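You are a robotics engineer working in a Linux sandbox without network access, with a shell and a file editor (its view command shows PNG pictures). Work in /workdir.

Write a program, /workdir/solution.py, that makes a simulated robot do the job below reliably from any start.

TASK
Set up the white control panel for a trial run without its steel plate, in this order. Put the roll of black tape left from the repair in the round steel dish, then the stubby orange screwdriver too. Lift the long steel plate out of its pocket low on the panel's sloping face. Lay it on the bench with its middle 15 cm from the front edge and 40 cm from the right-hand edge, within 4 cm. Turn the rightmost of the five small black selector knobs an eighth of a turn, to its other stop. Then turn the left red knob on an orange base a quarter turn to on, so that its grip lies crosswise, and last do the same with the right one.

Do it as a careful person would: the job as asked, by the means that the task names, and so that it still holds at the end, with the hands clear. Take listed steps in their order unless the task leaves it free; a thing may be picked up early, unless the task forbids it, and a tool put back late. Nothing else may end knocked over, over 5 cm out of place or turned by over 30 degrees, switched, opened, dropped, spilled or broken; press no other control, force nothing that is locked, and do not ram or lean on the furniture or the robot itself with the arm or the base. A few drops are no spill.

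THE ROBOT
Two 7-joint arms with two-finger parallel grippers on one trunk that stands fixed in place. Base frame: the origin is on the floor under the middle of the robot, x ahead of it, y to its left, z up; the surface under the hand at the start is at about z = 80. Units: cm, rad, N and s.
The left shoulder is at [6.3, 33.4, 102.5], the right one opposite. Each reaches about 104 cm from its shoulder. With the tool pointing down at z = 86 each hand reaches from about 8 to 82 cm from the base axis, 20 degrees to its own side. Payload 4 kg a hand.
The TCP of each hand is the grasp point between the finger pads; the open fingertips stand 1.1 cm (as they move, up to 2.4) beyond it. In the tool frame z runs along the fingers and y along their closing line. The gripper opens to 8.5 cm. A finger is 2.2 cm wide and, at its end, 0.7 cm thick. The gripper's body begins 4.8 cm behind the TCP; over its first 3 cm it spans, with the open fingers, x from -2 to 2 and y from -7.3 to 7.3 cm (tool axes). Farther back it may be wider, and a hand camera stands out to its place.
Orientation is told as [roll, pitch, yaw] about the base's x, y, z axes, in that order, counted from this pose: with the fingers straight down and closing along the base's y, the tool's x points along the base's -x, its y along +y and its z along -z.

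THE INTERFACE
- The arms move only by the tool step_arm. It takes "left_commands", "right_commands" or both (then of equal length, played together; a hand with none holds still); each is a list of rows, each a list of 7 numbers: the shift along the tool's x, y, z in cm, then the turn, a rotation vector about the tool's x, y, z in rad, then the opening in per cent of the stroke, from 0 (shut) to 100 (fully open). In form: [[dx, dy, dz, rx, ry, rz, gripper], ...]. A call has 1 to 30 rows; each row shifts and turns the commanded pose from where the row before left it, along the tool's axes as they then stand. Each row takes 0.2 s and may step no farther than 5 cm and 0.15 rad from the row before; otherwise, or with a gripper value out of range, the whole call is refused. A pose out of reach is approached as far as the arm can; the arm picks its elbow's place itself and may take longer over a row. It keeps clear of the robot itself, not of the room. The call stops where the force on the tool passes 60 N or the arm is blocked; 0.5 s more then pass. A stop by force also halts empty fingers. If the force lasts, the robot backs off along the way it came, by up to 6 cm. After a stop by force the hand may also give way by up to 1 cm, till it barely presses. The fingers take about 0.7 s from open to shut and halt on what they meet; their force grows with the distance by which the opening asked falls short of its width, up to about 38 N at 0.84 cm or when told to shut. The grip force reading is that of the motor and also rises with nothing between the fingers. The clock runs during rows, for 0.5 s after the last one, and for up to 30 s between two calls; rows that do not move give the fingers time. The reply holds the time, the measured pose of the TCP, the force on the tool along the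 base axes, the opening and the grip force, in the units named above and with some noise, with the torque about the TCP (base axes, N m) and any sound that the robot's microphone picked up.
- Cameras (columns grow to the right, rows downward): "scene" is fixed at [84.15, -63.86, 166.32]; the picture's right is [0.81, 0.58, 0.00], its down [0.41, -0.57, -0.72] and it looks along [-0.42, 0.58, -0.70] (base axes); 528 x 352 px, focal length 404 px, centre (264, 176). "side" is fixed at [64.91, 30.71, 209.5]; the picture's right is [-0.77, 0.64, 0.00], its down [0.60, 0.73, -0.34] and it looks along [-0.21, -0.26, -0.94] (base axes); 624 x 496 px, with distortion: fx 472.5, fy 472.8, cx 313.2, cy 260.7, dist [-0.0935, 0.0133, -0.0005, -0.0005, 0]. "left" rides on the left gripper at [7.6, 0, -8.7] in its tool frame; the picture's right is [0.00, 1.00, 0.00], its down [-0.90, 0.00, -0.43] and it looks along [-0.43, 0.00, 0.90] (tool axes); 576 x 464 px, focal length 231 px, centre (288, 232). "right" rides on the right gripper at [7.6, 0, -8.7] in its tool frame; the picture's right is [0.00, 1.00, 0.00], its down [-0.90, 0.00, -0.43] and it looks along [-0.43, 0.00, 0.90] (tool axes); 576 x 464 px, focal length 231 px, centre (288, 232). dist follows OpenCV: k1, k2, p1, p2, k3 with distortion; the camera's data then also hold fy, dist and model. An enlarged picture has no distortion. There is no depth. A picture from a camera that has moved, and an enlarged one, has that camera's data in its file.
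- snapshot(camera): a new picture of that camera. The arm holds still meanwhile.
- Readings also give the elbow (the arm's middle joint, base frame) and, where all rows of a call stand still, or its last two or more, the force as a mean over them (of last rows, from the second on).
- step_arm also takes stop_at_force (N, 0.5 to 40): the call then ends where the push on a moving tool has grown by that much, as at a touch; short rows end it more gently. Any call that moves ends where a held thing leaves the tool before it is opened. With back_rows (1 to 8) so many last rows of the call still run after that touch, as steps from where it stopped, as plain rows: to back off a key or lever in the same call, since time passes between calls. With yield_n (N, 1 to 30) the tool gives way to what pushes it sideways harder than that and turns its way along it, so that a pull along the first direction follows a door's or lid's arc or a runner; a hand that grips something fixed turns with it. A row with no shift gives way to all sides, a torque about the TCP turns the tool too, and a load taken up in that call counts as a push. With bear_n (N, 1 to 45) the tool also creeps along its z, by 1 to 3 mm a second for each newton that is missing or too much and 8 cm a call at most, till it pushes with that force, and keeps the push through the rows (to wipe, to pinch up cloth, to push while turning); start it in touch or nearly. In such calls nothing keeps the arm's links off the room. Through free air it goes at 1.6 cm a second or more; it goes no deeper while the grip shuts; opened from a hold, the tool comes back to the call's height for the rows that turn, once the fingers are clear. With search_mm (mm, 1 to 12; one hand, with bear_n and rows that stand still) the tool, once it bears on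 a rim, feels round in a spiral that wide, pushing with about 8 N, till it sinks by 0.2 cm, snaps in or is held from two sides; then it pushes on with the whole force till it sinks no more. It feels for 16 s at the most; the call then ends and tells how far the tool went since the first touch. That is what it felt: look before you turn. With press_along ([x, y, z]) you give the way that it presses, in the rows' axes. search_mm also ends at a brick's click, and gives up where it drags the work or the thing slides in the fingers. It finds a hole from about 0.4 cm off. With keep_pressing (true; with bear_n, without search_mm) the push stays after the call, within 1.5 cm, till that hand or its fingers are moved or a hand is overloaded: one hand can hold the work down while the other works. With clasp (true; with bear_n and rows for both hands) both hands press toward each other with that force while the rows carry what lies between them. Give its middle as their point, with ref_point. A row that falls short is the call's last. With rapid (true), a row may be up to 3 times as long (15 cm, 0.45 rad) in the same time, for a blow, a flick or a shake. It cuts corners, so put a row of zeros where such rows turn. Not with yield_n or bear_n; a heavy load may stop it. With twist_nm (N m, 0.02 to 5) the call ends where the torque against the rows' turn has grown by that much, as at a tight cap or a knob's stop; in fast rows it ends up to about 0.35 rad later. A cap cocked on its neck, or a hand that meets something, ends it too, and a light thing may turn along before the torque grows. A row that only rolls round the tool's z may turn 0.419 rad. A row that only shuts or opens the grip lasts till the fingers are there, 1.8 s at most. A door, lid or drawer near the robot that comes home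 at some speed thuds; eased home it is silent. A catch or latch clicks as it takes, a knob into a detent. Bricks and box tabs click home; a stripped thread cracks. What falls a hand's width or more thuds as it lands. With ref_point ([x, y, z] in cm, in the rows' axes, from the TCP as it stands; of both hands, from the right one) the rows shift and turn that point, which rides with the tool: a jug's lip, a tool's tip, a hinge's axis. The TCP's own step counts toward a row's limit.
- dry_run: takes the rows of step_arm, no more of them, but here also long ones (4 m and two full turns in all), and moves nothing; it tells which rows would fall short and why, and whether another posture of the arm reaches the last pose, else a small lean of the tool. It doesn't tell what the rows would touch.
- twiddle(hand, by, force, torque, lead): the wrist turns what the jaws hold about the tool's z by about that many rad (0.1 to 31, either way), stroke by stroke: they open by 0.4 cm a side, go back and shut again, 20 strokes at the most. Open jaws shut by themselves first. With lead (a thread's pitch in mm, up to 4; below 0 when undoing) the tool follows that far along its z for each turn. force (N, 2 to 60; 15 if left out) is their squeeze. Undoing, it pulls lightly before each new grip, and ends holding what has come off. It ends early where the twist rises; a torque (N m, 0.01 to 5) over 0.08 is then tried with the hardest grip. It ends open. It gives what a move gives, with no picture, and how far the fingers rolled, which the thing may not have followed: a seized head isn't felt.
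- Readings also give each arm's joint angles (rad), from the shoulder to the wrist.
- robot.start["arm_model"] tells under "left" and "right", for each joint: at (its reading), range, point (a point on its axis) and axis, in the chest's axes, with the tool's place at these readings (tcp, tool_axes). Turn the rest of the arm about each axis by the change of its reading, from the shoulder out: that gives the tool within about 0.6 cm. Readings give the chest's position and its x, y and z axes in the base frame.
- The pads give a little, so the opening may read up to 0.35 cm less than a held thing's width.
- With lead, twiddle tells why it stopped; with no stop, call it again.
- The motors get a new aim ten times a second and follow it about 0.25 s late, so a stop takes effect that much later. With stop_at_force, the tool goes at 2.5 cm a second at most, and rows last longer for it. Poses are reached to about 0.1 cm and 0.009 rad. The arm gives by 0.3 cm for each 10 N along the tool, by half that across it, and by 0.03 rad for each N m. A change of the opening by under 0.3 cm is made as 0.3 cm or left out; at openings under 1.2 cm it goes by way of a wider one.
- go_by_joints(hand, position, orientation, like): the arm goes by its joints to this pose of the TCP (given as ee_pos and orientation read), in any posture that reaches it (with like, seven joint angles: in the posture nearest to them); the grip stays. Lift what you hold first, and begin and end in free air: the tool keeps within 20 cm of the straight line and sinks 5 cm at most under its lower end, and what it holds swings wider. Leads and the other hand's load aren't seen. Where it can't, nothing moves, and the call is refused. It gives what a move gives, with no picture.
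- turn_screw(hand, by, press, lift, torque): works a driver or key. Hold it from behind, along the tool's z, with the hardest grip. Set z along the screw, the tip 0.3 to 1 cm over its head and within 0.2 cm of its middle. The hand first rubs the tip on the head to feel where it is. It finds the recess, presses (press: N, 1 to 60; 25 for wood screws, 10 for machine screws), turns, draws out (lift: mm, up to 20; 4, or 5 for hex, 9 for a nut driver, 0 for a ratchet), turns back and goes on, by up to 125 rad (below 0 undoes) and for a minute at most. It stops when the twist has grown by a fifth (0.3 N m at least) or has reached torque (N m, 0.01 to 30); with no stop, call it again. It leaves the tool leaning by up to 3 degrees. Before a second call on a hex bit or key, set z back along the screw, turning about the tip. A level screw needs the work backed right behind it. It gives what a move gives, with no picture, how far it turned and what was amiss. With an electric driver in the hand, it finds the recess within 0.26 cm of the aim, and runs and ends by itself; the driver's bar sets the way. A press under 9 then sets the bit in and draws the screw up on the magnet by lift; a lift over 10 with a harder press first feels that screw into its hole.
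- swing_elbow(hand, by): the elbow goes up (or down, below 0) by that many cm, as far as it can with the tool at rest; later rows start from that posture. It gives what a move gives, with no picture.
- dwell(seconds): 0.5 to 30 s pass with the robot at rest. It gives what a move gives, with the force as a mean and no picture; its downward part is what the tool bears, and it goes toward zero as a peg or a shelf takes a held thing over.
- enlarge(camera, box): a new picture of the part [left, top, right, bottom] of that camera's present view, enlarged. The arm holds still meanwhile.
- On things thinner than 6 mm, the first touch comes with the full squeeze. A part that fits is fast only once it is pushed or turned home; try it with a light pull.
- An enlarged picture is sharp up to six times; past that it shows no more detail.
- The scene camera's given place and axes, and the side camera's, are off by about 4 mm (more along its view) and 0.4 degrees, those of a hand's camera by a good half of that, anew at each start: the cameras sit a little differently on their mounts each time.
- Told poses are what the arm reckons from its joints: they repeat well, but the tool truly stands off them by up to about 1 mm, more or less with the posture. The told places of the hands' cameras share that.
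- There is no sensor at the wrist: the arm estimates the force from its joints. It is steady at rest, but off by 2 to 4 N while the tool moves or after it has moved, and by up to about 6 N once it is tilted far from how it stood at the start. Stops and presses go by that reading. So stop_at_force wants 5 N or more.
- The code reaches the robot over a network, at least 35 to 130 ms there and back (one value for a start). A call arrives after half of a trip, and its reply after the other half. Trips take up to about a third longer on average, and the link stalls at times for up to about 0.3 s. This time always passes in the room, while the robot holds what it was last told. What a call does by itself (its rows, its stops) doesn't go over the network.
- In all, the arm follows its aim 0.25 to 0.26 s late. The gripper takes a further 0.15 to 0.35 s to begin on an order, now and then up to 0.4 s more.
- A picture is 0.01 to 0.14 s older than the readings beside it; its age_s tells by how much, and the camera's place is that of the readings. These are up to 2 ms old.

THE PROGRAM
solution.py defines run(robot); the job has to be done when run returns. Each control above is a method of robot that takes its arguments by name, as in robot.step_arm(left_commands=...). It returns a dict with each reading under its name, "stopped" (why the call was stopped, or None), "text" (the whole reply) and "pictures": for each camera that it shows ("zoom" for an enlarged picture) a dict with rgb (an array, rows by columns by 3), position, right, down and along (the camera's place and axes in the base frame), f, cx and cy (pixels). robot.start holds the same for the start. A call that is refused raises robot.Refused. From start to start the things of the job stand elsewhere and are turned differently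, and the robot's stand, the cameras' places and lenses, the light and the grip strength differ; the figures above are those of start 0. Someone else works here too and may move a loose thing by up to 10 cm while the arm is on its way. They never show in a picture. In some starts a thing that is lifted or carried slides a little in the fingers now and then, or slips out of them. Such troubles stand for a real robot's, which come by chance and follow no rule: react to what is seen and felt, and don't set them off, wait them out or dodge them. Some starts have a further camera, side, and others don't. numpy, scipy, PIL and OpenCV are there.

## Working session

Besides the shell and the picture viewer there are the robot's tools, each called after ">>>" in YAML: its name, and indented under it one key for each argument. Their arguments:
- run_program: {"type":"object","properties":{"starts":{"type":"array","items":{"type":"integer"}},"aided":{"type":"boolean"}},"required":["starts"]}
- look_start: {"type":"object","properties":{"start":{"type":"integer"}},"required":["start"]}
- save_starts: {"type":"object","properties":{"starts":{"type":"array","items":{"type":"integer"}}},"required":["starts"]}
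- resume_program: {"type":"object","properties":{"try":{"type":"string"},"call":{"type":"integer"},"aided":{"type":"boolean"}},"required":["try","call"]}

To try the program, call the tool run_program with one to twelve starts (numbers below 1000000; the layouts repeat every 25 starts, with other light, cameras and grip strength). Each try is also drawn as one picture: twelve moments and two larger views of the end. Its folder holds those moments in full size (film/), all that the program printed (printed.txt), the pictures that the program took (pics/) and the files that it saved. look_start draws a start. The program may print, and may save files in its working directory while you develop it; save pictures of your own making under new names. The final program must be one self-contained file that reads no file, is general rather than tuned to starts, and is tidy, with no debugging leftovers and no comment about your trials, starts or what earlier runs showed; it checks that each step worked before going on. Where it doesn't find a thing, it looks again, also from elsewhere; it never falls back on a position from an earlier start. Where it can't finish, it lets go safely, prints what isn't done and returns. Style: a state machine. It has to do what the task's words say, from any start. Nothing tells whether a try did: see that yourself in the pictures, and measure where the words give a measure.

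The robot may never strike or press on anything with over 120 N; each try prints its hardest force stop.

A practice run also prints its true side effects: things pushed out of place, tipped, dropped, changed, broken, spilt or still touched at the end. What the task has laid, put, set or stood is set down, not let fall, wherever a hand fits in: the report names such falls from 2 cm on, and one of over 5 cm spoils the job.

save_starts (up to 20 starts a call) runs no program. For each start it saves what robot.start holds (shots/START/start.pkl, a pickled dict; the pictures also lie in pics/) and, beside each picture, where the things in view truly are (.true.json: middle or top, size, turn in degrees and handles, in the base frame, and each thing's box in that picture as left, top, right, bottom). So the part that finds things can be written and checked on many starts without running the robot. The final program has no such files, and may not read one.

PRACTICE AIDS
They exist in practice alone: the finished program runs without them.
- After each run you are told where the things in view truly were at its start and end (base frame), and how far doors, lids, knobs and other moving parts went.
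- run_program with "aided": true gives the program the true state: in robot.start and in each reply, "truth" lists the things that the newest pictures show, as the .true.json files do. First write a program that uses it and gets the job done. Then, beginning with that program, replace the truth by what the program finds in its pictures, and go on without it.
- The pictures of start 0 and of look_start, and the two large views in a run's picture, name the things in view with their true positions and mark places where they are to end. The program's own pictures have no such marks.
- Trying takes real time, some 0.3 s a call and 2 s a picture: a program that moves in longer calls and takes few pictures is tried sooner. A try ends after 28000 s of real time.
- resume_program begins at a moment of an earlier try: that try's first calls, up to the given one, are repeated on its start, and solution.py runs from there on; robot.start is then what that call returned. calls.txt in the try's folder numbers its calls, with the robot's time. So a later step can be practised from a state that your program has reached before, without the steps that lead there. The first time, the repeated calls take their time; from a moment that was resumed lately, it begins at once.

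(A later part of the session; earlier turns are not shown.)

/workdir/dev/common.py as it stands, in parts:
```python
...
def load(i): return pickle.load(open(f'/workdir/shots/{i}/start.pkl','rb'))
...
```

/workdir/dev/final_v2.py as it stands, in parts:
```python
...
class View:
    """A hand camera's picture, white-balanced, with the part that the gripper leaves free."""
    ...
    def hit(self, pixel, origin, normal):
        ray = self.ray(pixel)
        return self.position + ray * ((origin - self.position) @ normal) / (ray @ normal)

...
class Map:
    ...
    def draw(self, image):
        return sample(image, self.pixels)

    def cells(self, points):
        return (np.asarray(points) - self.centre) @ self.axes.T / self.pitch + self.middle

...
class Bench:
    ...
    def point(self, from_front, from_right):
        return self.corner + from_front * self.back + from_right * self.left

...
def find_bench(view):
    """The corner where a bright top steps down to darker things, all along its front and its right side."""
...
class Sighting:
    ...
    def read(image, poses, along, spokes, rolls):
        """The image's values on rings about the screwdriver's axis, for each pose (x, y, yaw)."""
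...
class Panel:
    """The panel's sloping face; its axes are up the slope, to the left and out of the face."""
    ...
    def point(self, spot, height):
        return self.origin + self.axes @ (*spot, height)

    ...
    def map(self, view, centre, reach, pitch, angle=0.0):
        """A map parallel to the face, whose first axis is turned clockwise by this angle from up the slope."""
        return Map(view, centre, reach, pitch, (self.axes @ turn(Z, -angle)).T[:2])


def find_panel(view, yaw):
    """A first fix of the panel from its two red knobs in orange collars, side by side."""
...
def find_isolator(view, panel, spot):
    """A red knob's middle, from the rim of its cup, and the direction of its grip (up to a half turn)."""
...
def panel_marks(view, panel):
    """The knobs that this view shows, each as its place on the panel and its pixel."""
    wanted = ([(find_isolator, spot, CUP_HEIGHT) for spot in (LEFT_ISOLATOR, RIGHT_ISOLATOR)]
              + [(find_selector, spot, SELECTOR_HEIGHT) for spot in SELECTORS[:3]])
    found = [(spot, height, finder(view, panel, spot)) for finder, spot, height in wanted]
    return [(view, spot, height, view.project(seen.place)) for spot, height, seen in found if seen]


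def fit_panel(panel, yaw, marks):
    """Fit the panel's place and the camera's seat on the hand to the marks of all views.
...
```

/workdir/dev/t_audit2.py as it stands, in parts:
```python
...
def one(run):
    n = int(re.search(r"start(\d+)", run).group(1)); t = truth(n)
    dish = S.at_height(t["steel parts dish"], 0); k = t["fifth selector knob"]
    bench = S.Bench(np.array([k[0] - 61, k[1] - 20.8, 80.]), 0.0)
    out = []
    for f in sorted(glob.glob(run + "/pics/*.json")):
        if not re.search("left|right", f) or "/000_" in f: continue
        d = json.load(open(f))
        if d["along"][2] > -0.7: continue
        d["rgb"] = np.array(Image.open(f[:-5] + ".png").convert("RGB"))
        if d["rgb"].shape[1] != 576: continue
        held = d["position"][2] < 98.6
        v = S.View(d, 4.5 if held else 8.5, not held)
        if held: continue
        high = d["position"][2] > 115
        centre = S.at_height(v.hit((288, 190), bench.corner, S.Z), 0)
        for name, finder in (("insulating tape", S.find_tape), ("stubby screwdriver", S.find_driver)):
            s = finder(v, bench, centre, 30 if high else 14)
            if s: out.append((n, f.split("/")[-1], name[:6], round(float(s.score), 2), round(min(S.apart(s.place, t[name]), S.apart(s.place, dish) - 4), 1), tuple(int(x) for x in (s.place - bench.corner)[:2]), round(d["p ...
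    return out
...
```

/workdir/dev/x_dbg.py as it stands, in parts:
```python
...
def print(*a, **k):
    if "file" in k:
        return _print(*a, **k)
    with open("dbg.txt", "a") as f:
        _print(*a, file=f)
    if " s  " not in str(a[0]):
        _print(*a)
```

```bash
cd /workdir && cat dev/p_job.py
```

```text
# --------------------------------------------------------------------- job

# How a thing is taken: the fingers' gap on it, their opening before, and their tips' height over what it rests on.
Grasp = namedtuple("Grasp", "width opening tip_height")
TAPE_ACROSS, DRIVER_HANDLE = Grasp(2 * TAPE_RADIUS, STROKE, 0.55), Grasp(3.3, 6.0, 0.6)
PLATE_EDGES, PLATE_FACES = Grasp(PLATE_WIDTH, 5.8, 0.2), Grasp(PLATE_THICKNESS, 3.4, 2.5)
# How a thing sits in the fingers: their gap, and points on its outline in the tool frame.
Grip = namedtuple("Grip", "width body")
# A kind of knob: the height of its bar's top, how deep, how wide and from what opening it is gripped, and its turn.
Knob = namedtuple("Knob", "finder top depth width opening sweep")
SELECTOR = Knob(find_selector, SELECTOR_HEIGHT, 1.1, 0.85, 2.2, np.pi / 4)
ISOLATOR = Knob(find_isolator, BAR_HEIGHT, 1.2, 1.5, 2.4, np.pi / 2)


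class Loose:
    """A loose thing: how it is found and taken, where it was seen last and whether the hand has set it down."""

    def __init__(self, name, finder, grasp=None, body=None):
        self.name, self.finder, self.grasp, self.body = name, finder, grasp, body
        self.seen, self.set_down = None, False


def grip_height(grasp):
    """The height of the TCP over what a thing rests on, when the fingers hold it."""
    return grasp.tip_height + finger_reach(grasp.width)


def tape_body():
    """Points on the tape's lower rim, from the point under its middle."""
    return np.array([TAPE_RADIUS * heading(a) for a in np.radians(np.arange(0, 360, 20))])


def driver_body():
    """Points on the screwdriver's outline, from the point under its grip, its butt along x."""
    outline = np.vstack([DRIVER_PROFILE, [(along, 0.15) for along in np.linspace(DRIVER_TIP, -3.6, 7)]])
    flanks = [(along, side * radius, DRIVER_AXIS_HEIGHT) for along, radius in outline for side in (-1, 1)]
    return np.array(flanks + [(0.8, 0.0, 0.0)])


def wall_radius(points):
    """The dish's inner radius at the height of these points."""
    return np.interp(points[..., 2] - BENCH_Z, (DISH_FLOOR_HEIGHT, DISH_HEIGHT), (DISH_FLOOR_RADIUS, DISH_RADIUS - 0.3))


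def room_inside(points, dish):
    """How far points are from the dish's wall, on its inside or above it."""
    return np.maximum(wall_radius(points) - spread(points, dish), 2.5 * (points[..., 2] - BENCH_Z - DISH_HEIGHT - 0.3))


def room_outside(points, centre, radius, height):
    """How far points are from an upright cylinder."""
    return np.maximum(spread(points, centre) - radius, points[..., 2] - centre[2] - height)


class Job:
    """The state machine. Each state does one step, checks it and returns the next state."""

    CARRY, HOVER, LOOK, OVERVIEW = 6.2, 11.0, 19.0, 32.0
    TRIES = 8

    def __init__(self, robot):
        self.robot = robot
        readings = dict(robot.start)
        self.left, self.right = Arm(robot, "left", readings), Arm(robot, "right", readings)
        self.arm = self.right
        self.tape = Loose("tape", find_tape, TAPE_ACROSS, tape_body())
        self.driver = Loose("screwdriver", find_driver, DRIVER_HANDLE, driver_body())
        self.plate = Loose("plate", find_plate, PLATE_EDGES)
        self.dish = Loose("dish", find_dish)
        self.bench = self.panel = self.view = self.held = self.grip = None
        # The parts of the job in their order, each with the state that it begins in and, after a setback, goes on from.
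        self.parts = {
            "survey the bench": "survey",
            "put the tape in the dish": "find tape",
            "put the screwdriver in the dish": "find screwdriver",
            "measure the panel": "find panel",
            "lay the plate on the bench": "find plate",
            "turn the rightmost selector": "turn selector",
            "turn the left red knob on": "turn left knob",
            "turn the right red knob on": "turn right knob",
            "check that it all holds": "review",
        }
        self.done, self.visits = set(), Counter()
        self.states = {
            "survey": self.survey,
            "find tape": lambda: self.find(self.tape),
            "pick tape": lambda: self.pick(self.tape),
            "put tape": lambda: self.stow(self.tape),
            "find screwdriver": lambda: self.find(self.driver),
            "pick screwdriver": lambda: self.pick(self.driver),
            "put screwdriver": lambda: self.stow(self.driver),
            "find panel": self.locate_panel,
            "find plate": self.locate_plate,
            "lift plate": self.lift_plate,
            "slide plate": self.slide_plate,
            "pick plate": lambda: self.pick(self.plate),
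            "put plate": self.lay_plate,
            "turn selector": lambda: self.turn_knob(SELECTOR, SELECTORS[0]),
            "turn left knob": lambda: self.turn_knob(ISOLATOR, LEFT_ISOLATOR),
            "turn right knob": lambda: self.turn_knob(ISOLATOR, RIGHT_ISOLATOR),
            "review": self.review,
        }

    @property
    def remaining(self):
        return [part for part in self.parts if part not in self.done]

    def resume(self):
        """The state to go on in: put down what is held, or else take up the first part that is not done."""
        if self.held:
            return f"put {self.held.name}"
        return self.parts[self.remaining[0]] if self.remaining else "done"

    def finish_part(self):
        self.done.add(self.remaining[0])
        return self.resume()

    def run(self):
        state = self.resume()
        while state != "done":
            self.visits[state] += 1
            if self.visits[state] > self.TRIES:
                self.give_up()
                return
            print(f"{self.arm.readings['time']:6.1f} s  {state}")
            try:
                state = self.states[state]()
            except (Setback, self.robot.Refused) as trouble:
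                print(f"          setback: {trouble}")
                self.recover(isinstance(trouble, OutOfReach))
                state = self.resume()
        print("The job is done.")

    def recover(self, unwind=False):
        """Back out into free air, with empty fingers opened a little first."""
        arm = self.arm
        try:
            if self.held:
                arm.set_fingers(0)
                if not self.holding():
                    self.held.seen, self.held = Sighting(self.bench.under(arm.pose[0])), None
            if not self.held:
                arm.set_fingers(min(arm.gap + 1.0, STROKE))
            arm.aim = arm.pose
            arm.feel((arm.aim[0] - 5 * arm.aim[1][:, 2], arm.aim[1]), force=20, pace=0.5)
            if unwind:
                arm.unwind()
        except (Setback, self.robot.Refused) as trouble:
            print(f"          while backing out: {trouble}")

    def give_up(self):
        """Set down whatever is held, draw back and tell what is left."""
        arm = self.arm
        try:
            if self.holding():
                place = self.bench.point(*PLATE_GOAL)
                arm.move((at_height(place, max(arm.aim[0][2] - BENCH_Z, self.HOVER)), arm.aim[1]), 2.0)
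                arm.feel((at_height(place, 1), arm.aim[1]), pace=0.4)
                self.let_go()
            self.recover()
        except (Setback, self.robot.Refused) as trouble:
            print(f"          while letting go: {trouble}")
        print("Not done: " + "; ".join(self.remaining) + ".")

    # -- looking

    def use(self, arm):
        """Work with this arm, the other one out of the way."""
        (self.left if arm is self.right else self.right).park()
        self.arm = arm

    def best_arm(self, *places):
        """The arm that gets down to these places with the least tilt."""
        def strain(arm):
            return sum(abs(arm.lean_round(at_height(place, 3), 4)) for place in places)
        return min(self.right, self.left, key=lambda arm: strain(arm) + 0.08 * (arm is not self.arm))

    def look_down(self, point, height, slant=0.0, afresh=False):
        """Take a picture of a point of the bench from above, or this far to one side; afresh, with the hand turned."""
        arm = self.arm
        arm.rise(self.HOVER)
        if not self.held:
            arm.opening = STROKE
        poses = []
        for yaw in np.radians(np.arange(0, 360, 30)):
            aside = slant * heading(yaw + np.pi / 2)
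            place = min(point + aside, point - aside, key=lambda place: abs(apart(place, arm.shoulder) - 42))
            if not afresh or np.cos(yaw - yaw_of(arm.aim[1])) < 0.3:
                poses.append(arm.upright(at_height(place + 4.5 * heading(yaw), height), yaw))
        arm.travel([pose] for pose in sorted(poses, key=arm.effort))
        return arm.view()

    def spot(self, thing, view, reach=14):
        """Look for a thing in a picture: round where it was seen last, and in the dish if that is near."""
        near, seen = at_height(thing.seen.place, 0), None
        if thing in (self.tape, self.driver) and self.dish.seen and apart(near, self.dish.seen.place) < 20:
            if self.spot(self.dish, view):
                floor = at_height(self.dish.seen.place, DISH_FLOOR_HEIGHT)
                seen = thing.finder(view, self.bench, floor, 4)
                seen = seen if seen and apart(seen.place, floor) < DISH_FLOOR_RADIUS else None
        seen = seen or thing.finder(view, self.bench, near, reach)
        LOG(thing.name, seen)
        thing.seen = seen or thing.seen
        return seen is not None

    def search(self, thing):
        """Find a thing from close above: first where it was seen last, then all over the bench."""
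        slant = 9.0 if thing is self.plate else 0.0  # from straight above, the plate mirrors the lamp
        if thing.seen:
            for afresh in (False, True):
                view = self.look_down(thing.seen.place, self.LOOK, slant, afresh)
                if self.spot(thing, view):
                    return view
        stations = [self.bench.point(back, left) for back, left in ((12, 18), (12, 46), (28, 18), (28, 46), (18, 72))]
        if thing.seen:
            stations.sort(key=lambda station: apart(station, thing.seen.place))
        for station in stations:
            if not self.held:
                self.use(self.best_arm(station))
            seen = thing.finder(self.look_down(station, self.OVERVIEW), self.bench, station, 30)
            if seen:
                thing.seen = seen
                view = self.look_down(seen.place, self.LOOK, slant)
                if self.spot(thing, view, 5):
                    return view
        raise Setback(f"the {thing.name} is not to be seen")

    def survey(self):
        """Find the bench's corner, on which two views have to agree, and the things on the bench."""
        views, fixes = [], []
        for arm, place in ((self.right, None), (self.left, None), (self.right, (30, -24)),
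                           (self.right, (38, -36)), (self.right, (32, -10)), (self.right, (26, -40))):
            if place:
                self.use(arm)
            views.append(self.look_down(np.array([*place, BENCH_Z]), self.OVERVIEW) if place else arm.view())
            fix = find_bench(views[-1])
            self.bench = next((other for other in fixes if fix and apart(fix.corner, other.corner) < 1.5), None)
            if self.bench:
                break
            fixes += [fix] if fix else []
        else:
            raise Setback("the bench's corner is not to be seen")
        for thing in (self.dish, self.tape, self.driver):
            thing.seen = best_of(thing.finder(view, self.bench, self.bench.point(20, 42), 44) for view in views[:2])
            if thing.seen is None:
                self.search(thing)
        return self.finish_part()

    # -- gripping

    def holding(self):
        return self.held is not None and self.arm.gap > 0.6 * self.grip.width

    def check_hold(self):
        if not self.holding():
            raise Setback(f"the {self.held.name} has slipped out of the fingers")

    def close_on(self, thing, width):
        """Shut the fingers, check what they hold and note how it sits in them."""
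        arm = self.arm
        arm.set_fingers(0)
        if abs(arm.gap - width) > 0.3 + 0.06 * width:
            raise Setback(f"the fingers are {arm.gap:.1f} cm apart, not on the {thing.name}")
        position, axes = arm.pose
        body = None
        if thing.body is not None:
            yaw = yaw_of(axes) + (np.pi if np.cos(thing.seen.yaw - yaw_of(axes)) < 0 else 0)
            offset = axes.T @ (thing.seen.place - position) * (1, 0, 1)
            body = offset + thing.body @ turn(Z, yaw).T @ axes
        self.held, self.grip, thing.set_down = thing, Grip(width, body), False

    def let_go(self):
        thing, self.held = self.held, None
        self.arm.set_fingers(min(self.arm.gap + 0.8, STROKE))
        thing.set_down = True

    def grip_yaws(self, thing, grasp):
        """The ways to turn the hand for a grip, the best first: clear of the lead, the dish and the rest."""
        view, opening, place = self.view, self.arm.opening, thing.seen.place + grip_height(grasp) * Z
        dark = ramp(-view.rgb.max(axis=2), -0.36, -0.26) * view.free

        def cost(yaw):
            pose = self.arm.upright(place, yaw)
            feet = np.vstack([patch(at_height(place, 0.6), heading(yaw), side * heading(yaw + np.pi / 2), (-1.8, 1.8),
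                                    (opening / 2 - 0.2, opening / 2 + 2.2)) for side in (-1, 1)])
            clutter = np.mean(sample(dark, view.project(feet)) * self.bench.holds(feet, 0.7))
            hand = place + hand_points(opening) @ pose[1].T
            room = room_outside(hand, self.dish.seen.place, DISH_RADIUS, DISH_HEIGHT).min()
            camera_back = (place + 10 * pose[1][:, 0] - self.bench.corner) @ self.bench.back
            return self.arm.effort(pose) + 40 * clutter + 3 * max(1.0 - room, 0) + 0.3 * max(camera_back - 38, 0)

        if thing is self.tape:
            return sorted(np.radians(np.arange(0, 360, 15)), key=cost)
        return sorted([thing.seen.yaw, thing.seen.yaw + np.pi], key=cost)

    def pick(self, thing):
        """Go down on a thing, looking again on the way in case it has moved, and lift it."""
        arm, grasp = self.arm, PLATE_FACES if thing.seen.on_edge else thing.grasp
        arm.opening = grasp.width + 1.2 if self.in_dish(thing) else grasp.opening

        def route(yaw):
            place = thing.seen.place
            return [arm.upright(place + 2.5 * heading(yaw) + self.HOVER * Z, yaw),
                    arm.upright(place + (grip_height(grasp) + 4.2) * Z, yaw),
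                    arm.upright(place + grip_height(grasp) * Z, yaw)]

        yaws, expected = self.grip_yaws(thing, grasp), thing.seen
        yaw = yaws[arm.travel(map(route, yaws))]
        if not self.spot(thing, arm.view()) and thing is not self.plate:  # the plate may mirror the lamp from here
            raise Setback(f"the {thing.name} is no longer to be seen")
< truncated lines 313-346 >
...ing on the dish's floor, the best first.

        The tape goes against the wall, which leaves room for the screwdriver and the fingers beside it.
        """
        arm, dish = self.arm, self.dish.seen.place
        points = np.vstack([self.grip.body, hand_points(self.grip.width + 0.7)])
        places = patch(at_height(dish, 0), X, Y, (-4.6, 4.6), (-4.6, 4.6), 0.2)
        places = places[spread(places, dish) < 4.7]
        tilt = arm.lean_round(at_height(dish, 3.7), 4.5)
        ranked = []
        for yaw in np.radians(np.arange(0, 360, 10)):
            axes = arm.upright(dish, yaw, tilt)[1]
            offsets = points @ axes.T
            positions = places + (DISH_FLOOR_HEIGHT - offsets[:len(self.grip.body), 2].min()) * Z
            world = positions[:, None] + offsets
            wall = room_inside(world, dish).min(axis=1)
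            if thing is self.tape:
                aside = spread(world[:, :len(self.grip.body)].mean(axis=1), dish)
                hand = room_inside(world[:, len(self.grip.body):], dish).min(axis=1)
                merit = np.minimum(4 * (wall - 0.1), 0) + aside + 0.5 * np.minimum(hand, 0.8)
            else:
                tape = room_outside(world, self.tape.seen.place, TAPE_RADIUS, TAPE_HEIGHT + 1).min(axis=1)
                merit = 3 * np.minimum(wall + 0.3, tape)
            best = np.argmax(merit)
            pose = (positions[best], axes)
            ranked.append((0.3 * arm.effort(pose) - merit[best], pose))
        return [pose for _, pose in sorted(ranked, key=lambda entry: entry[0])]

    def detour(self, target):
        """The bulge of a carry that keeps the held thing over the bench and does not lead it over the screwdriver."""
        arm = self.arm

        def risk(bulge):
            track = np.array([pose[0] for pose in arm.path(arm.aim, (target, arm.aim[1]), 1.0, 1.0, bulge)])
            close = np.maximum(6.5 - spread(track, self.driver.seen.place), 0) * (self.held is not self.driver)
            return close.sum() + 3 * np.sum(~self.bench.holds(track, 4)) + 0.2 * abs(bulge)

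        return min((0.0, 3.0, -3.0, 6.0, -6.0, 9.0, -9.0, 12.0), key=risk)

    def stow(self, thing):
        """Carry the held thing to the dish, look at the dish once more and set the thing down in it."""
        arm = self.arm

        def route(pose):
            position, axes = pose
            over = position + (self.CARRY - DISH_FLOOR_HEIGHT) * Z
            lookout = np.append(self.dish.seen.place[:2], over[2]) - 5.5 * axes[:, 0] * (1, 1, 0)
            return [(lookout, axes), (over, axes), pose]

        for _ in range(4):
            poses, planned = self.stow_poses(thing), (self.dish.seen.place, self.tape.seen.place)
            DBG('bulge', self.detour(route(poses[0])[0][0]))
            pose = poses[arm.travel(map(route, poses), 2.5, 0.12, self.detour(route(poses[0])[0][0]))]
            self.check_hold()
            view = arm.view()
            if not self.spot(self.dish, view):
                view = self.search(self.dish)
            moved = self.dish.seen.place - planned[0]
            if thing is self.driver:
                self.tape.seen.place = self.tape.seen.place + moved
                self.spot(self.tape, view, 3)
                if not self.in_dish(self.tape):
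                    self.tape.seen.place = planned[1] + moved
                moved = (self.tape.seen.place - planned[1] + moved) / 2 * (1, 1, 0)
            if np.linalg.norm(moved) < 0.8:
                break
        else:
            raise Setback("the dish does not stay put")
        position, axes = pose = (pose[0] + moved, pose[1])
        arm.move(route(pose)[1], 2.0)
        self.check_hold()
        thing.seen = Sighting(at_height(position, DISH_FLOOR_HEIGHT))
        arm.feel((position - 0.5 * Z, axes), pace=0.35)
        DBG("set down at", round(arm.pose[0][2] - position[2], 2), arm.pose[0])
        self.check_hold()
        if arm.pose[0][2] > position[2] + TAPE_HEIGHT + 0.2:
            raise Setback(f"the {thing.name} does not get down into the dish")
        self.let_go()
        arm.move(route(pose)[1], 1.0)
        return self.resume()

    # -- the plate

    def locate_panel(self):
        """Find the panel from afar, then fit it, and the camera's seat, to three close views."""
        arm = self.right
        self.use(arm)
        arm.rise(self.LOOK)
        arm.opening = STROKE
        level = Panel(np.zeros(3), self.bench.yaw)
        for left in (28, 48, 12):
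            place = at_height(self.bench.point(27, left), 34)
            arm.travel([(place, level.tool(roll))] for roll in np.radians([180, 135, 225, 90]))
            panel = find_panel(arm.view(), self.bench.yaw)
            if panel:
                break
        else:
            raise Setback("the panel is not to be seen")
        marks, middle = [], panel.point((3.5, 1.0), 13.5)
        for roll in np.radians([270, 180, 90]):
            tool = panel.tool(roll)
            arm.travel([[(middle - 6.5 * tool[:, 0], tool)]])
            marks += panel_marks(arm.view(), panel)
        if len(marks) < 8:
            raise Setback("too few of the knobs can be made out")
        panel, mount, miss = fit_panel(panel, self.bench.yaw, marks)
        DBG("panel", len(marks), (panel.origin - self.bench.corner).round(2), round(panel.yaw, 4), mount.round(4), round(miss, 3))
        if miss > 0.15:
            raise Setback("the views of the panel do not agree")
        self.panel, arm.mount = panel, mount
        return self.finish_part()

    def plate_at_goal(self):
        seen = self.plate.seen
        return not seen.on_edge and apart(seen.place, self.bench.point(*PLATE_GOAL)) < PLATE_TOLERANCE - 1

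    def locate_plate(self):
        """Until it has been lifted, the plate is looked for in its pocket; after that, on the bench first."""
        if self.plate.seen is None:
            return "lift plate"
        try:
            self.view = self.search(self.plate)
        except Setback:
            self.plate.seen = None
            raise
        if self.plate.set_down and self.plate_at_goal():
            return self.finish_part()
        return "slide plate" if self.panel.crowds(self.plate.seen.place) else "pick plate"

    def slide_plate(self):
        """Press two fingertips on a plate that lies close to the panel, and draw it along and clear of the corner."""
        arm, panel, seen = self.right, self.panel, self.plate.seen
        self.use(arm)
        arm.opening = STROKE - 1.0
        beyond = seen.place - ((seen.place - panel.corner) @ panel.left + 2.0) * panel.left
        clear = panel.corner - 2.0 * panel.left - 10.0 * panel.back

        def touching(middle, yaw, height):
            tool = turn(Z, yaw) @ turn(Y, np.radians(-20)) @ TOOL_DOWN
            return at_height(middle, height) - tool @ (1.1, 0, finger_reach(arm.opening)), tool

        yaw = panel.yaw + wrap(seen.yaw + np.pi / 2 - panel.yaw, np.pi)
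        top = PLATE_WIDTH if seen.on_edge else PLATE_THICKNESS
        stations = [(seen.place, yaw), (beyond, panel.yaw), (clear, panel.yaw)]
        arm.travel([[touching(seen.place, yaw, 15)] + [touching(*station, top) for station in stations]])
        arm.move(touching(seen.place, yaw, top + 2.5), 2.0)
        if not arm.feel(touching(seen.place, yaw, top - 0.5)):
            raise Setback("the fingers did not meet the plate")
        track = [touching(*station, top) for station in stations]
        for start, end in zip(track, track[1:]):
            goal = (arm.aim[0] + end[0] - start[0], end[1])
            caught = arm.play(arm.path(arm.aim, goal, 0.8, 0.03), bear_n=18, press_along=(-Z @ arm.aim[1]).tolist())
            DBG("force", arm.readings["right_ft_force"], arm.pose[0], arm.aim[0], caught)
            arm.aim = arm.pose
            if caught:
                raise Setback("the plate is caught")
        self.plate.seen = Sighting(clear)
        arm.set_fingers(STROKE)
        arm.rise(self.HOVER)
        return self.resume()

    def lift_plate(self):
        """Pinch the plate where it stands out of its pocket and draw it out, square to the face."""
        arm, panel = self.right, self.panel
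        self.use(arm)
        tool, opening = panel.tool(np.pi / 2), PLATE_FACES.opening
        arm.opening = STROKE
        arm.rise(self.LOOK)
        arm.travel([[(panel.point(POCKET, 19) - 4 * tool[:, 0], tool), (panel.point(POCKET, 2), tool)]])
        seen = find_pocketed_plate(arm.view(), panel)
        LOG("pocket", seen)
        self.plate.seen = Sighting(self.bench.under(panel.point(POCKET, 0)))
        if seen is None:
            raise Setback("the plate is not in its pocket")
        foot = seen.place - PLATE_PROUD * panel.out

        def over(tip_height):
            return foot + (tip_height + finger_reach(opening)) * panel.out, tool

        arm.opening = opening
        arm.move(over(3.5), 2.5)
        touched = arm.feel(over(-0.9))
        face = (arm.pose[0] - over(0)[0]) @ panel.out
        DBG("face at", round(face, 2))
        if not touched or face > 1.0:
            raise Setback("the fingers did not get down beside the plate")
        arm.play(arm.path(arm.aim, over(face + 0.3), 0.5, 0.03))
        self.close_on(self.plate, PLATE_THICKNESS)
        arm.play(arm.path(arm.aim, over(face + 3.0), 0.5, 0.03))
        self.check_hold()
        arm.move(over(face + 8.2), 1.0)
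        arm.move((arm.aim[0] - 9 * self.bench.back - 3 * Z, turn(panel.left, np.radians(25)) @ tool), 2.0, 0.1)
        self.check_hold()
        return self.resume()

    def plate_places(self):
        """Middles near the plate's goal, each with the direction of the plate's width, the best first."""
        goal = self.bench.point(*PLATE_GOAL)

        def cost(choice):
            middle, yaw = choice
            swept = patch(middle, heading(yaw), heading(yaw + np.pi / 2), (-2.5, 7), (-9, 9), 1)
            room = spread(swept, self.dish.seen.place).min() - DISH_RADIUS
            return apart(middle, goal) + abs(yaw - self.bench.yaw) + 3 * max(2 - room, 0)

        middles = [goal] + [goal + 1.8 * heading(a) for a in np.radians(np.arange(0, 360, 45))]
        return sorted(itertools.product(middles, self.bench.yaw + np.radians(np.arange(-90, 91, 30))), key=cost)

    def lay_plate(self):
        arm, places = self.arm, self.plate_places()
        if self.grip.width == PLATE_THICKNESS:
            self.lower_plate_from_edge(places)
        else:
            def route(choice, flip):
                middle, yaw = choice
                return [arm.upright(at_height(middle, grip_height(PLATE_EDGES) + up), yaw + flip)
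                        for up in (self.CARRY, -0.5)]

            routes = [route(choice, flip) for choice in places for flip in (np.pi / 2, -np.pi / 2)]
            over, down = routes[arm.travel(routes, 2.0, 0.1, arc=None)]
            self.check_hold()
            self.plate.seen = Sighting(at_height(down[0], 0))
            arm.feel(down, force=10, pace=0.35)
            self.let_go()
            arm.move(over, 1.5)
        return self.resume()

    def lower_plate_from_edge(self, places):
        """Set the plate's edge on the bench, leaning well over, and let it down flat on the lower finger."""
        arm = self.arm

        def route(choice):
            middle, yaw = choice
            away = heading(yaw)
            tool = turn(np.cross(Z, away), np.radians(45)) @ turn(Z, yaw - np.pi / 2) @ TOOL_DOWN
            rest = at_height(middle + 1.2 * away, 3.75)
            return [(rest + 4.5 * Z, tool), (rest - 1.0 * Z, tool), (rest + 3.5 * away, tool)]

        middle, yaw = choice = places[arm.travel(map(route, places), 2.0, 0.1, arc=None)]
        self.check_hold()
        self.plate.seen = Sighting(middle)
        arm.feel(route(choice)[1], force=10, pace=0.3)
        DBG("plate down at", round(arm.pose[0][2] - BENCH_Z - 3.75, 2))
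        self.let_go()
        for opening in (2.4, 3.1):
            arm.set_fingers(opening)
        arm.shift(3.5 * heading(yaw) + 0.35 * Z, 0.35)
        arm.rise(self.HOVER, 1.2)

    # -- the knobs

    def turn_knob(self, knob, spot):
        """Grip a knob by its bar, roll it clockwise to its stop and look whether it stays there."""
        arm, panel = self.right, self.panel
        self.use(arm)
        middle = panel.point(spot, knob.top)

        def over(tip_height, angle):
            return middle + (tip_height + finger_reach(knob.opening)) * panel.out, panel.tool(np.pi + angle)

        def inspect(angle):
            position, tool = over(5, angle)
            arm.travel([[(position - 4 * tool[:, 0], tool), over(-knob.depth, angle), over(-knob.depth, knob.sweep)]])
            seen = knob.finder(arm.view(zoom=True), panel, spot)
            if seen is None:
                raise Setback("the knob is not to be seen")
            DBG("knob", (panel.axes.T @ (seen.place - middle)).round(2), round(np.degrees(seen.yaw), 1), round(seen.score, 2))
            return seen

        if (arm.aim[0] - panel.origin) @ panel.out > 20:
            arm.rise(self.LOOK)
            arm.travel([[over(11, 0)]])
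        arm.opening = knob.opening
        seen = inspect(0)
        if abs(seen.yaw - knob.sweep) > 0.12:
            start = seen.yaw if abs(seen.yaw) > 0.12 else 0.0
            middle = seen.place + ((middle - seen.place) @ panel.out) * panel.out
            arm.move(over(1.0, start), 2.0)
            if arm.feel(over(-knob.depth, start)):
                raise Setback("the fingers met the knob's top")
            arm.set_fingers(0)
            if abs(arm.gap - knob.width) > 0.5:
                raise Setback(f"the fingers are {arm.gap:.1f} cm apart, not on the knob")
            stop = over(-knob.depth, knob.sweep + 0.025)
            arm.play(arm.path(arm.aim, stop, 1, 0.08) + [stop])
            DBG("gap", arm.gap, arm.readings.get("heard"), arm.readings["right_ft_force"], arm.readings["right_torque"])
            arm.set_fingers(knob.opening)
            arm.move(over(2.0, knob.sweep), 0.8)
            if abs(inspect(knob.sweep).yaw - knob.sweep) > 0.12:
                raise Setback("the knob is not at its stop")
        return self.finish_part()

    def review(self):
        """Look over the plate and the dish once more, and end with both hands well clear."""
        arm = self.right
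        if (arm.aim[0] - self.panel.origin) @ self.panel.out < 20:
            arm.shift(10 * self.panel.out, 3.0)
        self.search(self.plate)
        view = self.search(self.dish)
        for thing in (self.tape, self.driver):
            if not (self.spot(thing, view) and self.in_dish(thing)):
                self.search(thing)
            if not self.in_dish(thing):
                self.done.discard(f"put the {thing.name} in the dish")
        if not self.plate_at_goal():
            self.done.discard("lay the plate on the bench")
        return self.finish_part() if len(self.remaining) == 1 else self.resume()


def run(robot):
    Job(robot).run()
```

```bash
cd /workdir && cat dev/t_iso.py && ls runs | tail -30 && ls runs/021_start8832 runs/021_start8832/pics | head -80 && cat runs/021_start8832/printed.txt
```

```text
"""The isolator finder over all saved enlarged pictures."""
import sys, json, glob, re, importlib.util, numpy as np, cv2
from PIL import Image
from multiprocessing import Pool
cv2.setNumThreads(1)
src = open(sys.argv[1]).read()
src = src.replace("    if best < 0.4:\n", "    STAT['best'] = best\n    if best < 0.4:\n").replace("    if good.sum() < 45:\n", "    STAT['good'] = int(good.sum())\n    if good.sum() < 45:\n")
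class M: pass
S = M(); S.__dict__.update(STAT={}, DBG=lambda *a: None); exec(src, S.__dict__)
def truth(n):
    t = {}
    for f in glob.glob(f"/workdir/shots/{n % 25}/pics/*.true.json"):
        for th in json.load(open(f))["things"]:
            t[th["name"]] = np.array(th.get("centre") or th.get("top") or [0, 0, 0], float)
    return t
def one(run):
    n = int(re.search(r"start(\d+)", run).group(1)); t = truth(n); out = []
    mid = (t["left isolator knob"] + t["right isolator knob"]) / 2
    p0 = S.Panel(np.zeros(3), 0.0); panel = S.Panel(mid - 2.6 * p0.out, 0.0)
    for f in sorted(glob.glob(run + "/pics/*zoom.json")):
        d = json.load(open(f)); d["rgb"] = np.array(Image.open(f[:-5] + ".png").convert("RGB"))
        v = S.View(d, 2.4, True)
        aim = panel.axes.T @ (v.hit((0.5 * d['rgb'].shape[1], 0.45 * d['rgb'].shape[0]), panel.point((0, 0), 3.35), panel.out) - panel.origin)
        if aim[0] > 4: continue
        spot = S.LEFT_ISOLATOR if aim[1] > 0 else S.RIGHT_ISOLATOR
        S.STAT.clear(); s = S.find_isolator(v, panel, spot)
        out.append((n, f.split("/")[-1][:3], round(S.STAT["best"], 2), S.STAT.get("good"), None if s is None else round(float(np.degrees(s.yaw))),
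                    None if s is None else tuple((panel.axes.T @ (s.place - panel.point(spot, 0)))[:2].round(3).tolist())))
    return out
runs = sorted(sum((glob.glob(f"/workdir/runs/{p}_*") for p in sys.argv[2:]), []))
with Pool(2) as p: res = sum(p.map(one, runs), [])
print(len(res), "best", np.percentile([r[2] for r in res], [0, 1, 5, 50]), "good", np.percentile([r[3] or 0 for r in res], [0, 1, 5, 50]))
print("lowest", [r[:5] for r in sorted(res, key=lambda r: r[2])[:8]])
print("missed", [r[:4] for r in res if r[4] is None], "odd yaw", [r[:5] for r in res if r[4] is not None and min(abs(r[4]), abs(r[4] - 90)) > 3])
json.dump(res, open("/workdir/dev/iso_" + sys.argv[1].split("/")[-1] + ".json", "w"))
018_start119
018_start120
018_start121
018_start122
018_start123
019_start2
019_start3
019_start5
019_start6
019_start7
019_start8
020_start10
020_start14
020_start16
020_start6
020_start7
020_start9
021_start11034
021_start1125
021_start12135
021_start124
021_start2226
021_start3327
021_start4428
021_start5529
021_start6630
021_start7731
021_start8832
021_start9933
022_start11034
runs/021_start8832:
calls.txt
film
film.png
pics
printed.txt
solution.py

runs/021_start8832/pics:
000_left.json
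000_left.png
000_right.json
000_right.png
000_scene.json
000_scene.png
000_side.json
000_side.png
001_right.json
001_right.png
002_left.json
002_left.png
009_right.json
009_right.png
012_right.json
012_right.png
022_right.json
022_right.png
032_right.json
032_right.png
035_right.json
035_right.png
039_right.json
039_right.png
048_right.json
048_right.png
058_right.json
058_right.png
061_right.json
061_right.png
065_right.json
065_right.png
068_right.json
068_right.png
072_right.json
072_right.png
076_right.json
076_right.png
098_right.json
098_right.png
105_zoom.json
105_zoom.png
115_zoom.json
115_zoom.png
119_zoom.json
119_zoom.png
129_zoom.json
129_zoom.png
135_zoom.json
135_zoom.png
138_zoom.json
138_zoom.png
148_zoom.json
148_zoom.png
154_zoom.json
154_zoom.png
158_right.json
158_right.png
161_right.json
161_right.png
   0.0 s  survey
   0.0 s  find tape
  18.7 s  pick tape
  30.7 s  put tape
  45.0 s  find tape
  47.7 s  find screwdriver
  51.7 s  pick screwdriver
  63.1 s  put screwdriver
  78.6 s  find screwdriver
  81.0 s  find panel
  97.2 s  find plate
  97.2 s  lift plate
 113.6 s  put plate
 129.8 s  find plate
 131.7 s  turn selector
 153.0 s  turn left knob
          setback: the knob is not to be seen
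 173.3 s  turn left knob
 176.6 s  turn right knob
          setback: the knob is not to be seen
 196.9 s  turn right knob
 200.1 s  review
The job is done.
```

```bash
cd /workdir && sed -n 305,352p dev/p_job.py; cat dev/x_dbg.py; cat dev/tile.py
```

```text
            return [arm.upright(place + 2.5 * heading(yaw) + self.HOVER * Z, yaw),
                    arm.upright(place + (grip_height(grasp) + 4.2) * Z, yaw),
                    arm.upright(place + grip_height(grasp) * Z, yaw)]

        yaws, expected = self.grip_yaws(thing, grasp), thing.seen
        yaw = yaws[arm.travel(map(route, yaws))]
        if not self.spot(thing, arm.view()) and thing is not self.plate:  # the plate may mirror the lamp from here
            raise Setback(f"the {thing.name} is no longer to be seen")
        if apart(thing.seen.place, expected.place) > 1.5 or thing.seen.on_edge != expected.on_edge:
            raise Setback(f"the {thing.name} is no longer where it was")
        if thing is not self.tape:
            yaw += wrap(thing.seen.yaw - yaw, np.pi)
        _, above, grip = route(yaw)
        arm.move(above, 2.0)
        if arm.feel(grip, pace=0.4) and arm.pose[0][2] > grip[0][2] + 0.6:
            raise Setback(f"the fingers met something over the {thing.name}")
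        self.close_on(thing, grasp.width)
        DBG("grip", round(arm.pose[0][2] - grip[0][2], 2), arm.gap)
        arm.move(arm.upright(at_height(grip[0], grip_height(grasp) + self.CARRY), yaw), 1.0)
        self.check_hold()
        return self.resume()

    # -- the tape and the screwdriver

    def in_dish(self, thing):
        return apart(thing.seen.place, self.dish.seen.place) < DISH_FLOOR_RADIUS

    def on_rim(self, thing):
        tip = thing.seen.place + DRIVER_TIP * heading(thing.seen.yaw)
        return thing is self.driver and apart(tip, self.dish.seen.place) > DISH_RADIUS - 0.3

    def find(self, thing):
        """Look where the thing is; it has to be picked up unless it lies well inside the dish."""
        if not self.in_dish(thing):
            self.use(self.best_arm(thing.seen.place, self.dish.seen.place))
        self.view = self.search(thing)
        if self.in_dish(thing) and not (self.on_rim(thing) and self.visits[f"pick {thing.name}"] < 4):
            return self.finish_part()
        return f"pick {thing.name}"

    def stow_poses(self, thing):
        """Poses that set the held thing on the dish's floor, the best first.

        The tape goes against the wall, which leaves room for the screwdriver and the fingers beside it.
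        """
        arm, dish = self.arm, self.dish.seen.place
        points = np.vstack([self.grip.body, hand_points(self.grip.width + 0.7)])
        places = patch(at_height(dish, 0), X, Y, (-4.6, 4.6), (-4.6, 4.6), 0.2)


def DBG(*a):
    with open("dbg.txt", "a") as f:
        print("      .", *a, file=f)


def LOG(name, seen):
    DBG("~", name, None if seen is None else (seen.place.round(2).tolist(), round(float(seen.score), 2), round(float(np.degrees(seen.yaw)))))


_print = print


def print(*a, **k):
    if "file" in k:
        return _print(*a, **k)
    with open("dbg.txt", "a") as f:
        _print(*a, file=f)
    if " s  " not in str(a[0]):
        _print(*a)
import sys, cv2, numpy as np
# tile.py out cols height files...
out,cols,h=sys.argv[1],int(sys.argv[2]),int(sys.argv[3])
ims=[]
for f in sys.argv[4:]:
    im=cv2.imread(f); s=h/im.shape[0]
    im=cv2.resize(im,None,fx=s,fy=s,interpolation=cv2.INTER_CUBIC if s>1 else cv2.INTER_AREA)
    cv2.putText(im,f.split('/')[-1][:-4],(5,18),0,0.55,(0,255,255),1); ims.append(im)
w=max(i.shape[1] for i in ims)
ims=[np.pad(i[:h],((0,max(0,h-i.shape[0])),(0,w-i.shape[1]),(0,0))) for i in ims]
while len(ims)%cols: ims.append(ims[0]*0)
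cv2.imwrite(out,np.vstack([np.hstack(ims[i:i+cols]) for i in range(0,len(ims),cols)]))
```

```bash
cd /workdir && ls -la runs/022_start11034 && md5sum runs/022_start11034/solution.py && cat runs/022_start11034/printed.txt | head -40; tail -5 runs/022_start11034/calls.txt; cat runs/022_start11034/dbg.txt 2>/dev/null | head -30
```

```text
total 1560
drwxr-xr-x   3 agent agent    4096 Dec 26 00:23 .
drwxr-xr-x 113 agent agent    4096 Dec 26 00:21 ..
-rw-r--r--   1 agent agent    1906 Jan  1  1970 calls.txt
drwxr-xr-x   2 agent agent    4096 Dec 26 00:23 film
-rw-r--r--   1 agent agent 1572628 Jan  1  1970 film.png
-rw-r--r--   1 agent agent     901 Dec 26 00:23 printed.txt
-rw-r--r--   1 agent agent      53 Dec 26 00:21 solution.py
0508632613f71f446182bcfdc6c0c8ce  runs/022_start11034/solution.py
time: 156.7
left_ee_pos: [24.22, 64.68, 109.99]
left_orientation: [-0.002, 0.0, 2.618]
left_ft_force: [-0.2, -1.4, 0.3]
left_torque: [0.34, -0.19, 0.02]
left_finger_gap: 8.51
left_gripper_force: 0.1
left_joint angles: [-0.396, 0.138, 0.773, 1.573, -0.096, 1.47, 1.696]
left_elbow: [11.4, 36.11, 144.11]
right_ee_pos: [77.55, -4.29, 102.26]
right_orientation: [0.004, 0.768, -3.136]
right_ft_force: [-0.1, -1.8, 0.9]
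right_torque: [-0.07, 0.0, -0.12]
right_finger_gap: 2.48
right_gripper_force: 0.0
right_joint angles: [0.614, 0.721, 0.192, 1.166, 0.394, 0.613, -0.759]
right_elbow: [29.11, -17.4, 133.99]
right joints allow a turn about the tool's z of: [3.142, -4.189]
chest position: [0.01, -0.02, 102.48]
chest axes: [[1.0, 0.0, 0.0], [0.0, 1.0, 0.0001], [0.0, -0.0001, 1.0]]
stopped in row 9 (right hand): the force on the tool changed by as much as was asked; the commanded pose now lies on the 
96 150.9 s dry_run
97 152.8 s step_arm
98 152.9 s enlarge
99 154.2 s step_arm
100 156.7 s step_arm
```

```bash
cd /workdir && python3 dev/tile.py /tmp/iso.png 3 380 runs/021_start8832/pics/{119,129,135,138,148,154}_zoom.png
```

```text
(no output)
```

View /tmp/iso.png

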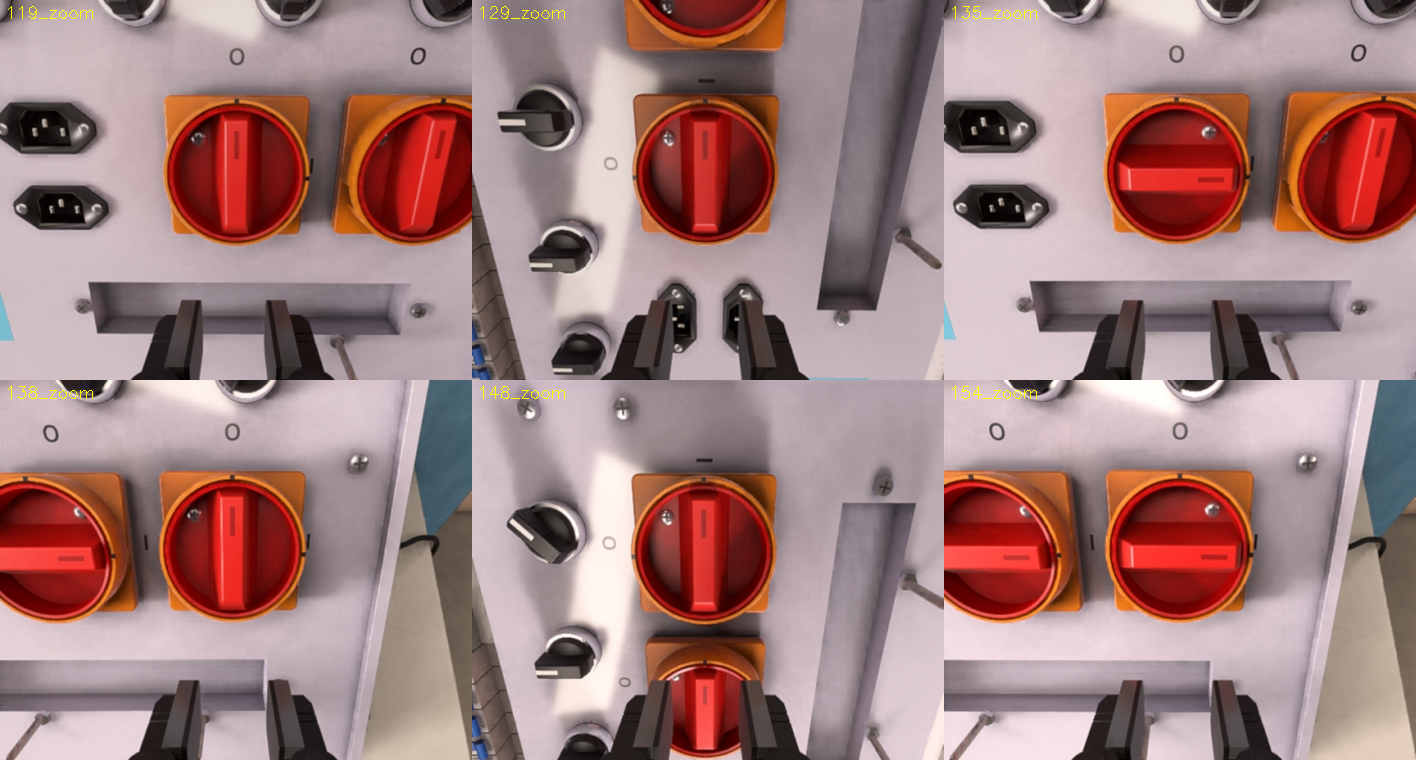

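```bash
cd /workdir && cat > dev/t_iso2.py <<'EOF'
import sys, json, glob, re, numpy as np, cv2
from PIL import Image
src = open(sys.argv[1]).read()
src = src.replace("    if best < 0.4:\n", "    STAT.update(best=best, red=red, plan=plan, middle=middle)\n    if best < 0.0:\n").replace("    if good.sum() < 45:\n", "    STAT.update(good=good, reach=reach, fall=fall)\n    if good.sum() < 45:\n")
class M: pass
S = M(); S.__dict__.update(STAT={}, DBG=lambda *a: None); exec(src, S.__dict__)
def truth(n):
    t = {}
    for f in glob.glob(f"/workdir/shots/{n % 25}/pics/*.true.json"):
        for th in json.load(open(f))["things"]:
            t[th["name"]] = np.array(th.get("centre") or th.get("top") or [0, 0, 0], float)
    return t
run = "runs/021_start8832"; t = truth(8832)
mid = (t["left isolator knob"] + t["right isolator knob"]) / 2
print(t["left isolator knob"], t["right isolator knob"])
p0 = S.Panel(np.zeros(3), 0.0); panel = S.Panel(mid - 2.6 * p0.out, 0.0)
tiles = []
for k, spot in (("119", S.LEFT_ISOLATOR), ("129", S.LEFT_ISOLATOR), ("135", S.LEFT_ISOLATOR), ("148", S.RIGHT_ISOLATOR)):
    f = f"{run}/pics/{k}_zoom.json"
    d = json.load(open(f)); d["rgb"] = np.array(Image.open(f[:-5] + ".png").convert("RGB"))
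    v = S.View(d, 2.4, True); S.STAT.clear()
    s = S.find_isolator(v, panel, spot)
    st = S.STAT; print(k, d["rgb"].shape, d["f"], d["cx"], d["cy"], round(st["best"], 2), st["good"].sum(), np.median(st["reach"]).round(2), s is not None)
    plan = st["plan"]
    a = np.clip(plan.draw(v.rgb) * 200, 0, 255).astype(np.uint8)[..., ::-1].copy()
    c = plan.cells(st["middle"]); cv2.circle(a, tuple(int(x) for x in c), int(2.8 / 0.06), (0, 255, 0), 1)
    b = np.dstack([st["red"] * 255] * 3).astype(np.uint8); e = np.dstack([plan.free * 255] * 3).astype(np.uint8)
    tiles.append(np.vstack([a, b, e]))
cv2.imwrite("/tmp/iso2.png", cv2.resize(np.hstack(tiles), None, fx=1.5, fy=1.5))
EOF
python3 dev/t_iso2.py dev/final_v2.py
```

```text
[ 74.    0.7 100.6] [ 74.1  -7.6 100.6]
119 (464, 576, 3) 462.4 288.0 324.0 0.66 72 2.96 True
129 (464, 576, 3) 462.4 288.0 324.0 0.52 72 2.96 True
135 (464, 576, 3) 462.4 288.0 324.0 0.66 72 2.96 True
148 (464, 576, 3) 462.4 288.0 324.0 0.52 72 2.96 True
```

```bash
cd /workdir && cat > dev/t_iso3.py <<'EOF'
"""Replay the panel fit offline, and run the isolator finder as the program did."""
import sys, json, glob, re, numpy as np, cv2
from PIL import Image
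from multiprocessing import Pool
cv2.setNumThreads(1)
src = open(sys.argv[1]).read()
src = re.sub(r"    if best < (0\.\d+):\n        return None\n    angles", r"    STAT.update(best=best, red=red, plan=plan, middle=middle)\n    if best < \1:\n        return None\n    angles", src)
src = src.replace("    if good.sum() < 45:\n", "    STAT.update(good=good, reach=reach)\n    if good.sum() < 45:\n")
class M: pass
S = M(); S.__dict__.update(STAT={}, DBG=lambda *a: None); exec(src, S.__dict__)
def load(f):
    d = json.load(open(f)); d["rgb"] = np.array(Image.open(f[:-5] + ".png").convert("RGB")); return d
def one(run, show=False):
    files = sorted(glob.glob(run + "/pics/*.json"))
    zooms = [f for f in files if f.endswith("zoom.json")]
    rights = [f for f in files if f.endswith("right.json") and not f.split("/")[-1].startswith("000")]
    if not zooms: return []
    bench = S.find_bench(S.View(load(rights[0]), 8.5))
    if bench is None: return []
    # the three close views: the camera's "along" leans like the face, in three rolls
    panel = None
    for i, f in enumerate(rights):
        if f > zooms[0]: break
        d = json.load(open(f))
        if abs(np.array(d["right"]) @ [0, -1, 0]) > 0.9 and d["position"][2] > 115 and d["along"][0] > 0.2 and i > 6:
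            p = S.find_panel(S.View(load(f), 8.5), bench.yaw)
            if p: panel, k = p, i; break
    if panel is None: return []
    marks = []
    for f in rights[k + 1:k + 4]: marks += S.panel_marks(S.View(load(f), 8.5), panel)
    panel, mount, miss = S.fit_panel(panel, bench.yaw, marks)
    out, tiles = [], []
    for f in zooms:
        v = S.View(load(f), 2.4, True, mount)
        aim = panel.axes.T @ (v.hit((288, 200), panel.point((0, 0), 3.35), panel.out) - panel.origin)
        if aim[0] > 4: continue
        spot = S.LEFT_ISOLATOR if aim[1] > 0 else S.RIGHT_ISOLATOR
        S.STAT.clear(); s = S.find_isolator(v, panel, spot); st = S.STAT
        out.append((run.split("/")[-1], f.split("/")[-1][:3], round(st["best"], 2), int(st["good"].sum()) if "good" in st else 0,
                    round(float(np.median(st["reach"])), 2) if "reach" in st else 0, None if s is None else round(float(np.degrees(s.yaw))), len(marks),
                    None if s is None else tuple((panel.axes.T @ (s.place - panel.point(spot, 0)))[:2].round(3).tolist())))
        if show:
            plan = st["plan"]
            a = np.clip(plan.draw(v.rgb) * 200, 0, 255).astype(np.uint8)[..., ::-1].copy()
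            c = plan.cells(st["middle"]); cv2.circle(a, tuple(int(x) for x in c), int(2.8 / 0.06), (0, 255, 0), 1)
            tiles.append(np.vstack([a, np.dstack([st["red"] * 255] * 3).astype(np.uint8), np.dstack([plan.free * 255] * 3).astype(np.uint8)]))
    if show: cv2.imwrite("/tmp/iso2.png", cv2.resize(np.hstack(tiles), None, fx=1.3, fy=1.3))
    return out
if __name__ == "__main__":
    runs = sorted(sum((glob.glob(f"/workdir/runs/{p}*") for p in sys.argv[2:]), []))
    if len(runs) == 1:
        for r in one(runs[0], True): print(r)
    else:
        with Pool(2) as p: res = sum(p.map(one, runs), [])
        print(len(runs), "runs", len(res), "views; best", np.percentile([r[2] for r in res], [0, 1, 5, 50]), "good", np.percentile([r[3] for r in res], [0, 1, 5, 50]), "reach", np.percentile([r[4] for r in res], [0, 5, 50, 95, 100]))
        print("lowest", [r[:6] for r in sorted(res, key=lambda r: r[2])[:8]])
        print("missed", [r[:5] for r in res if r[5] is None], "odd yaw", [r[:6] for r in res if r[5] is not None and min(abs(r[5]), abs(r[5] - 90)) > 3])
        json.dump(res, open("/workdir/dev/iso_" + sys.argv[1].split("/")[-1] + ".json", "w"))
EOF
python3 dev/t_iso3.py dev/final_v2.py 021_start8832
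```

```text
('021_start8832', '119', 0.63, 72, 2.96, 0, 15, (-0.027, -0.01))
('021_start8832', '129', 0.5, 34, 2.72, None, 15, None)
('021_start8832', '135', 0.64, 72, 2.97, 90, 15, (-0.034, 0.024))
('021_start8832', '138', 0.63, 72, 2.97, 0, 15, (0.026, 0.032))
('021_start8832', '148', 0.51, 35, 2.72, None, 15, None)
('021_start8832', '154', 0.62, 72, 2.97, 91, 15, (0.025, 0.037))
```

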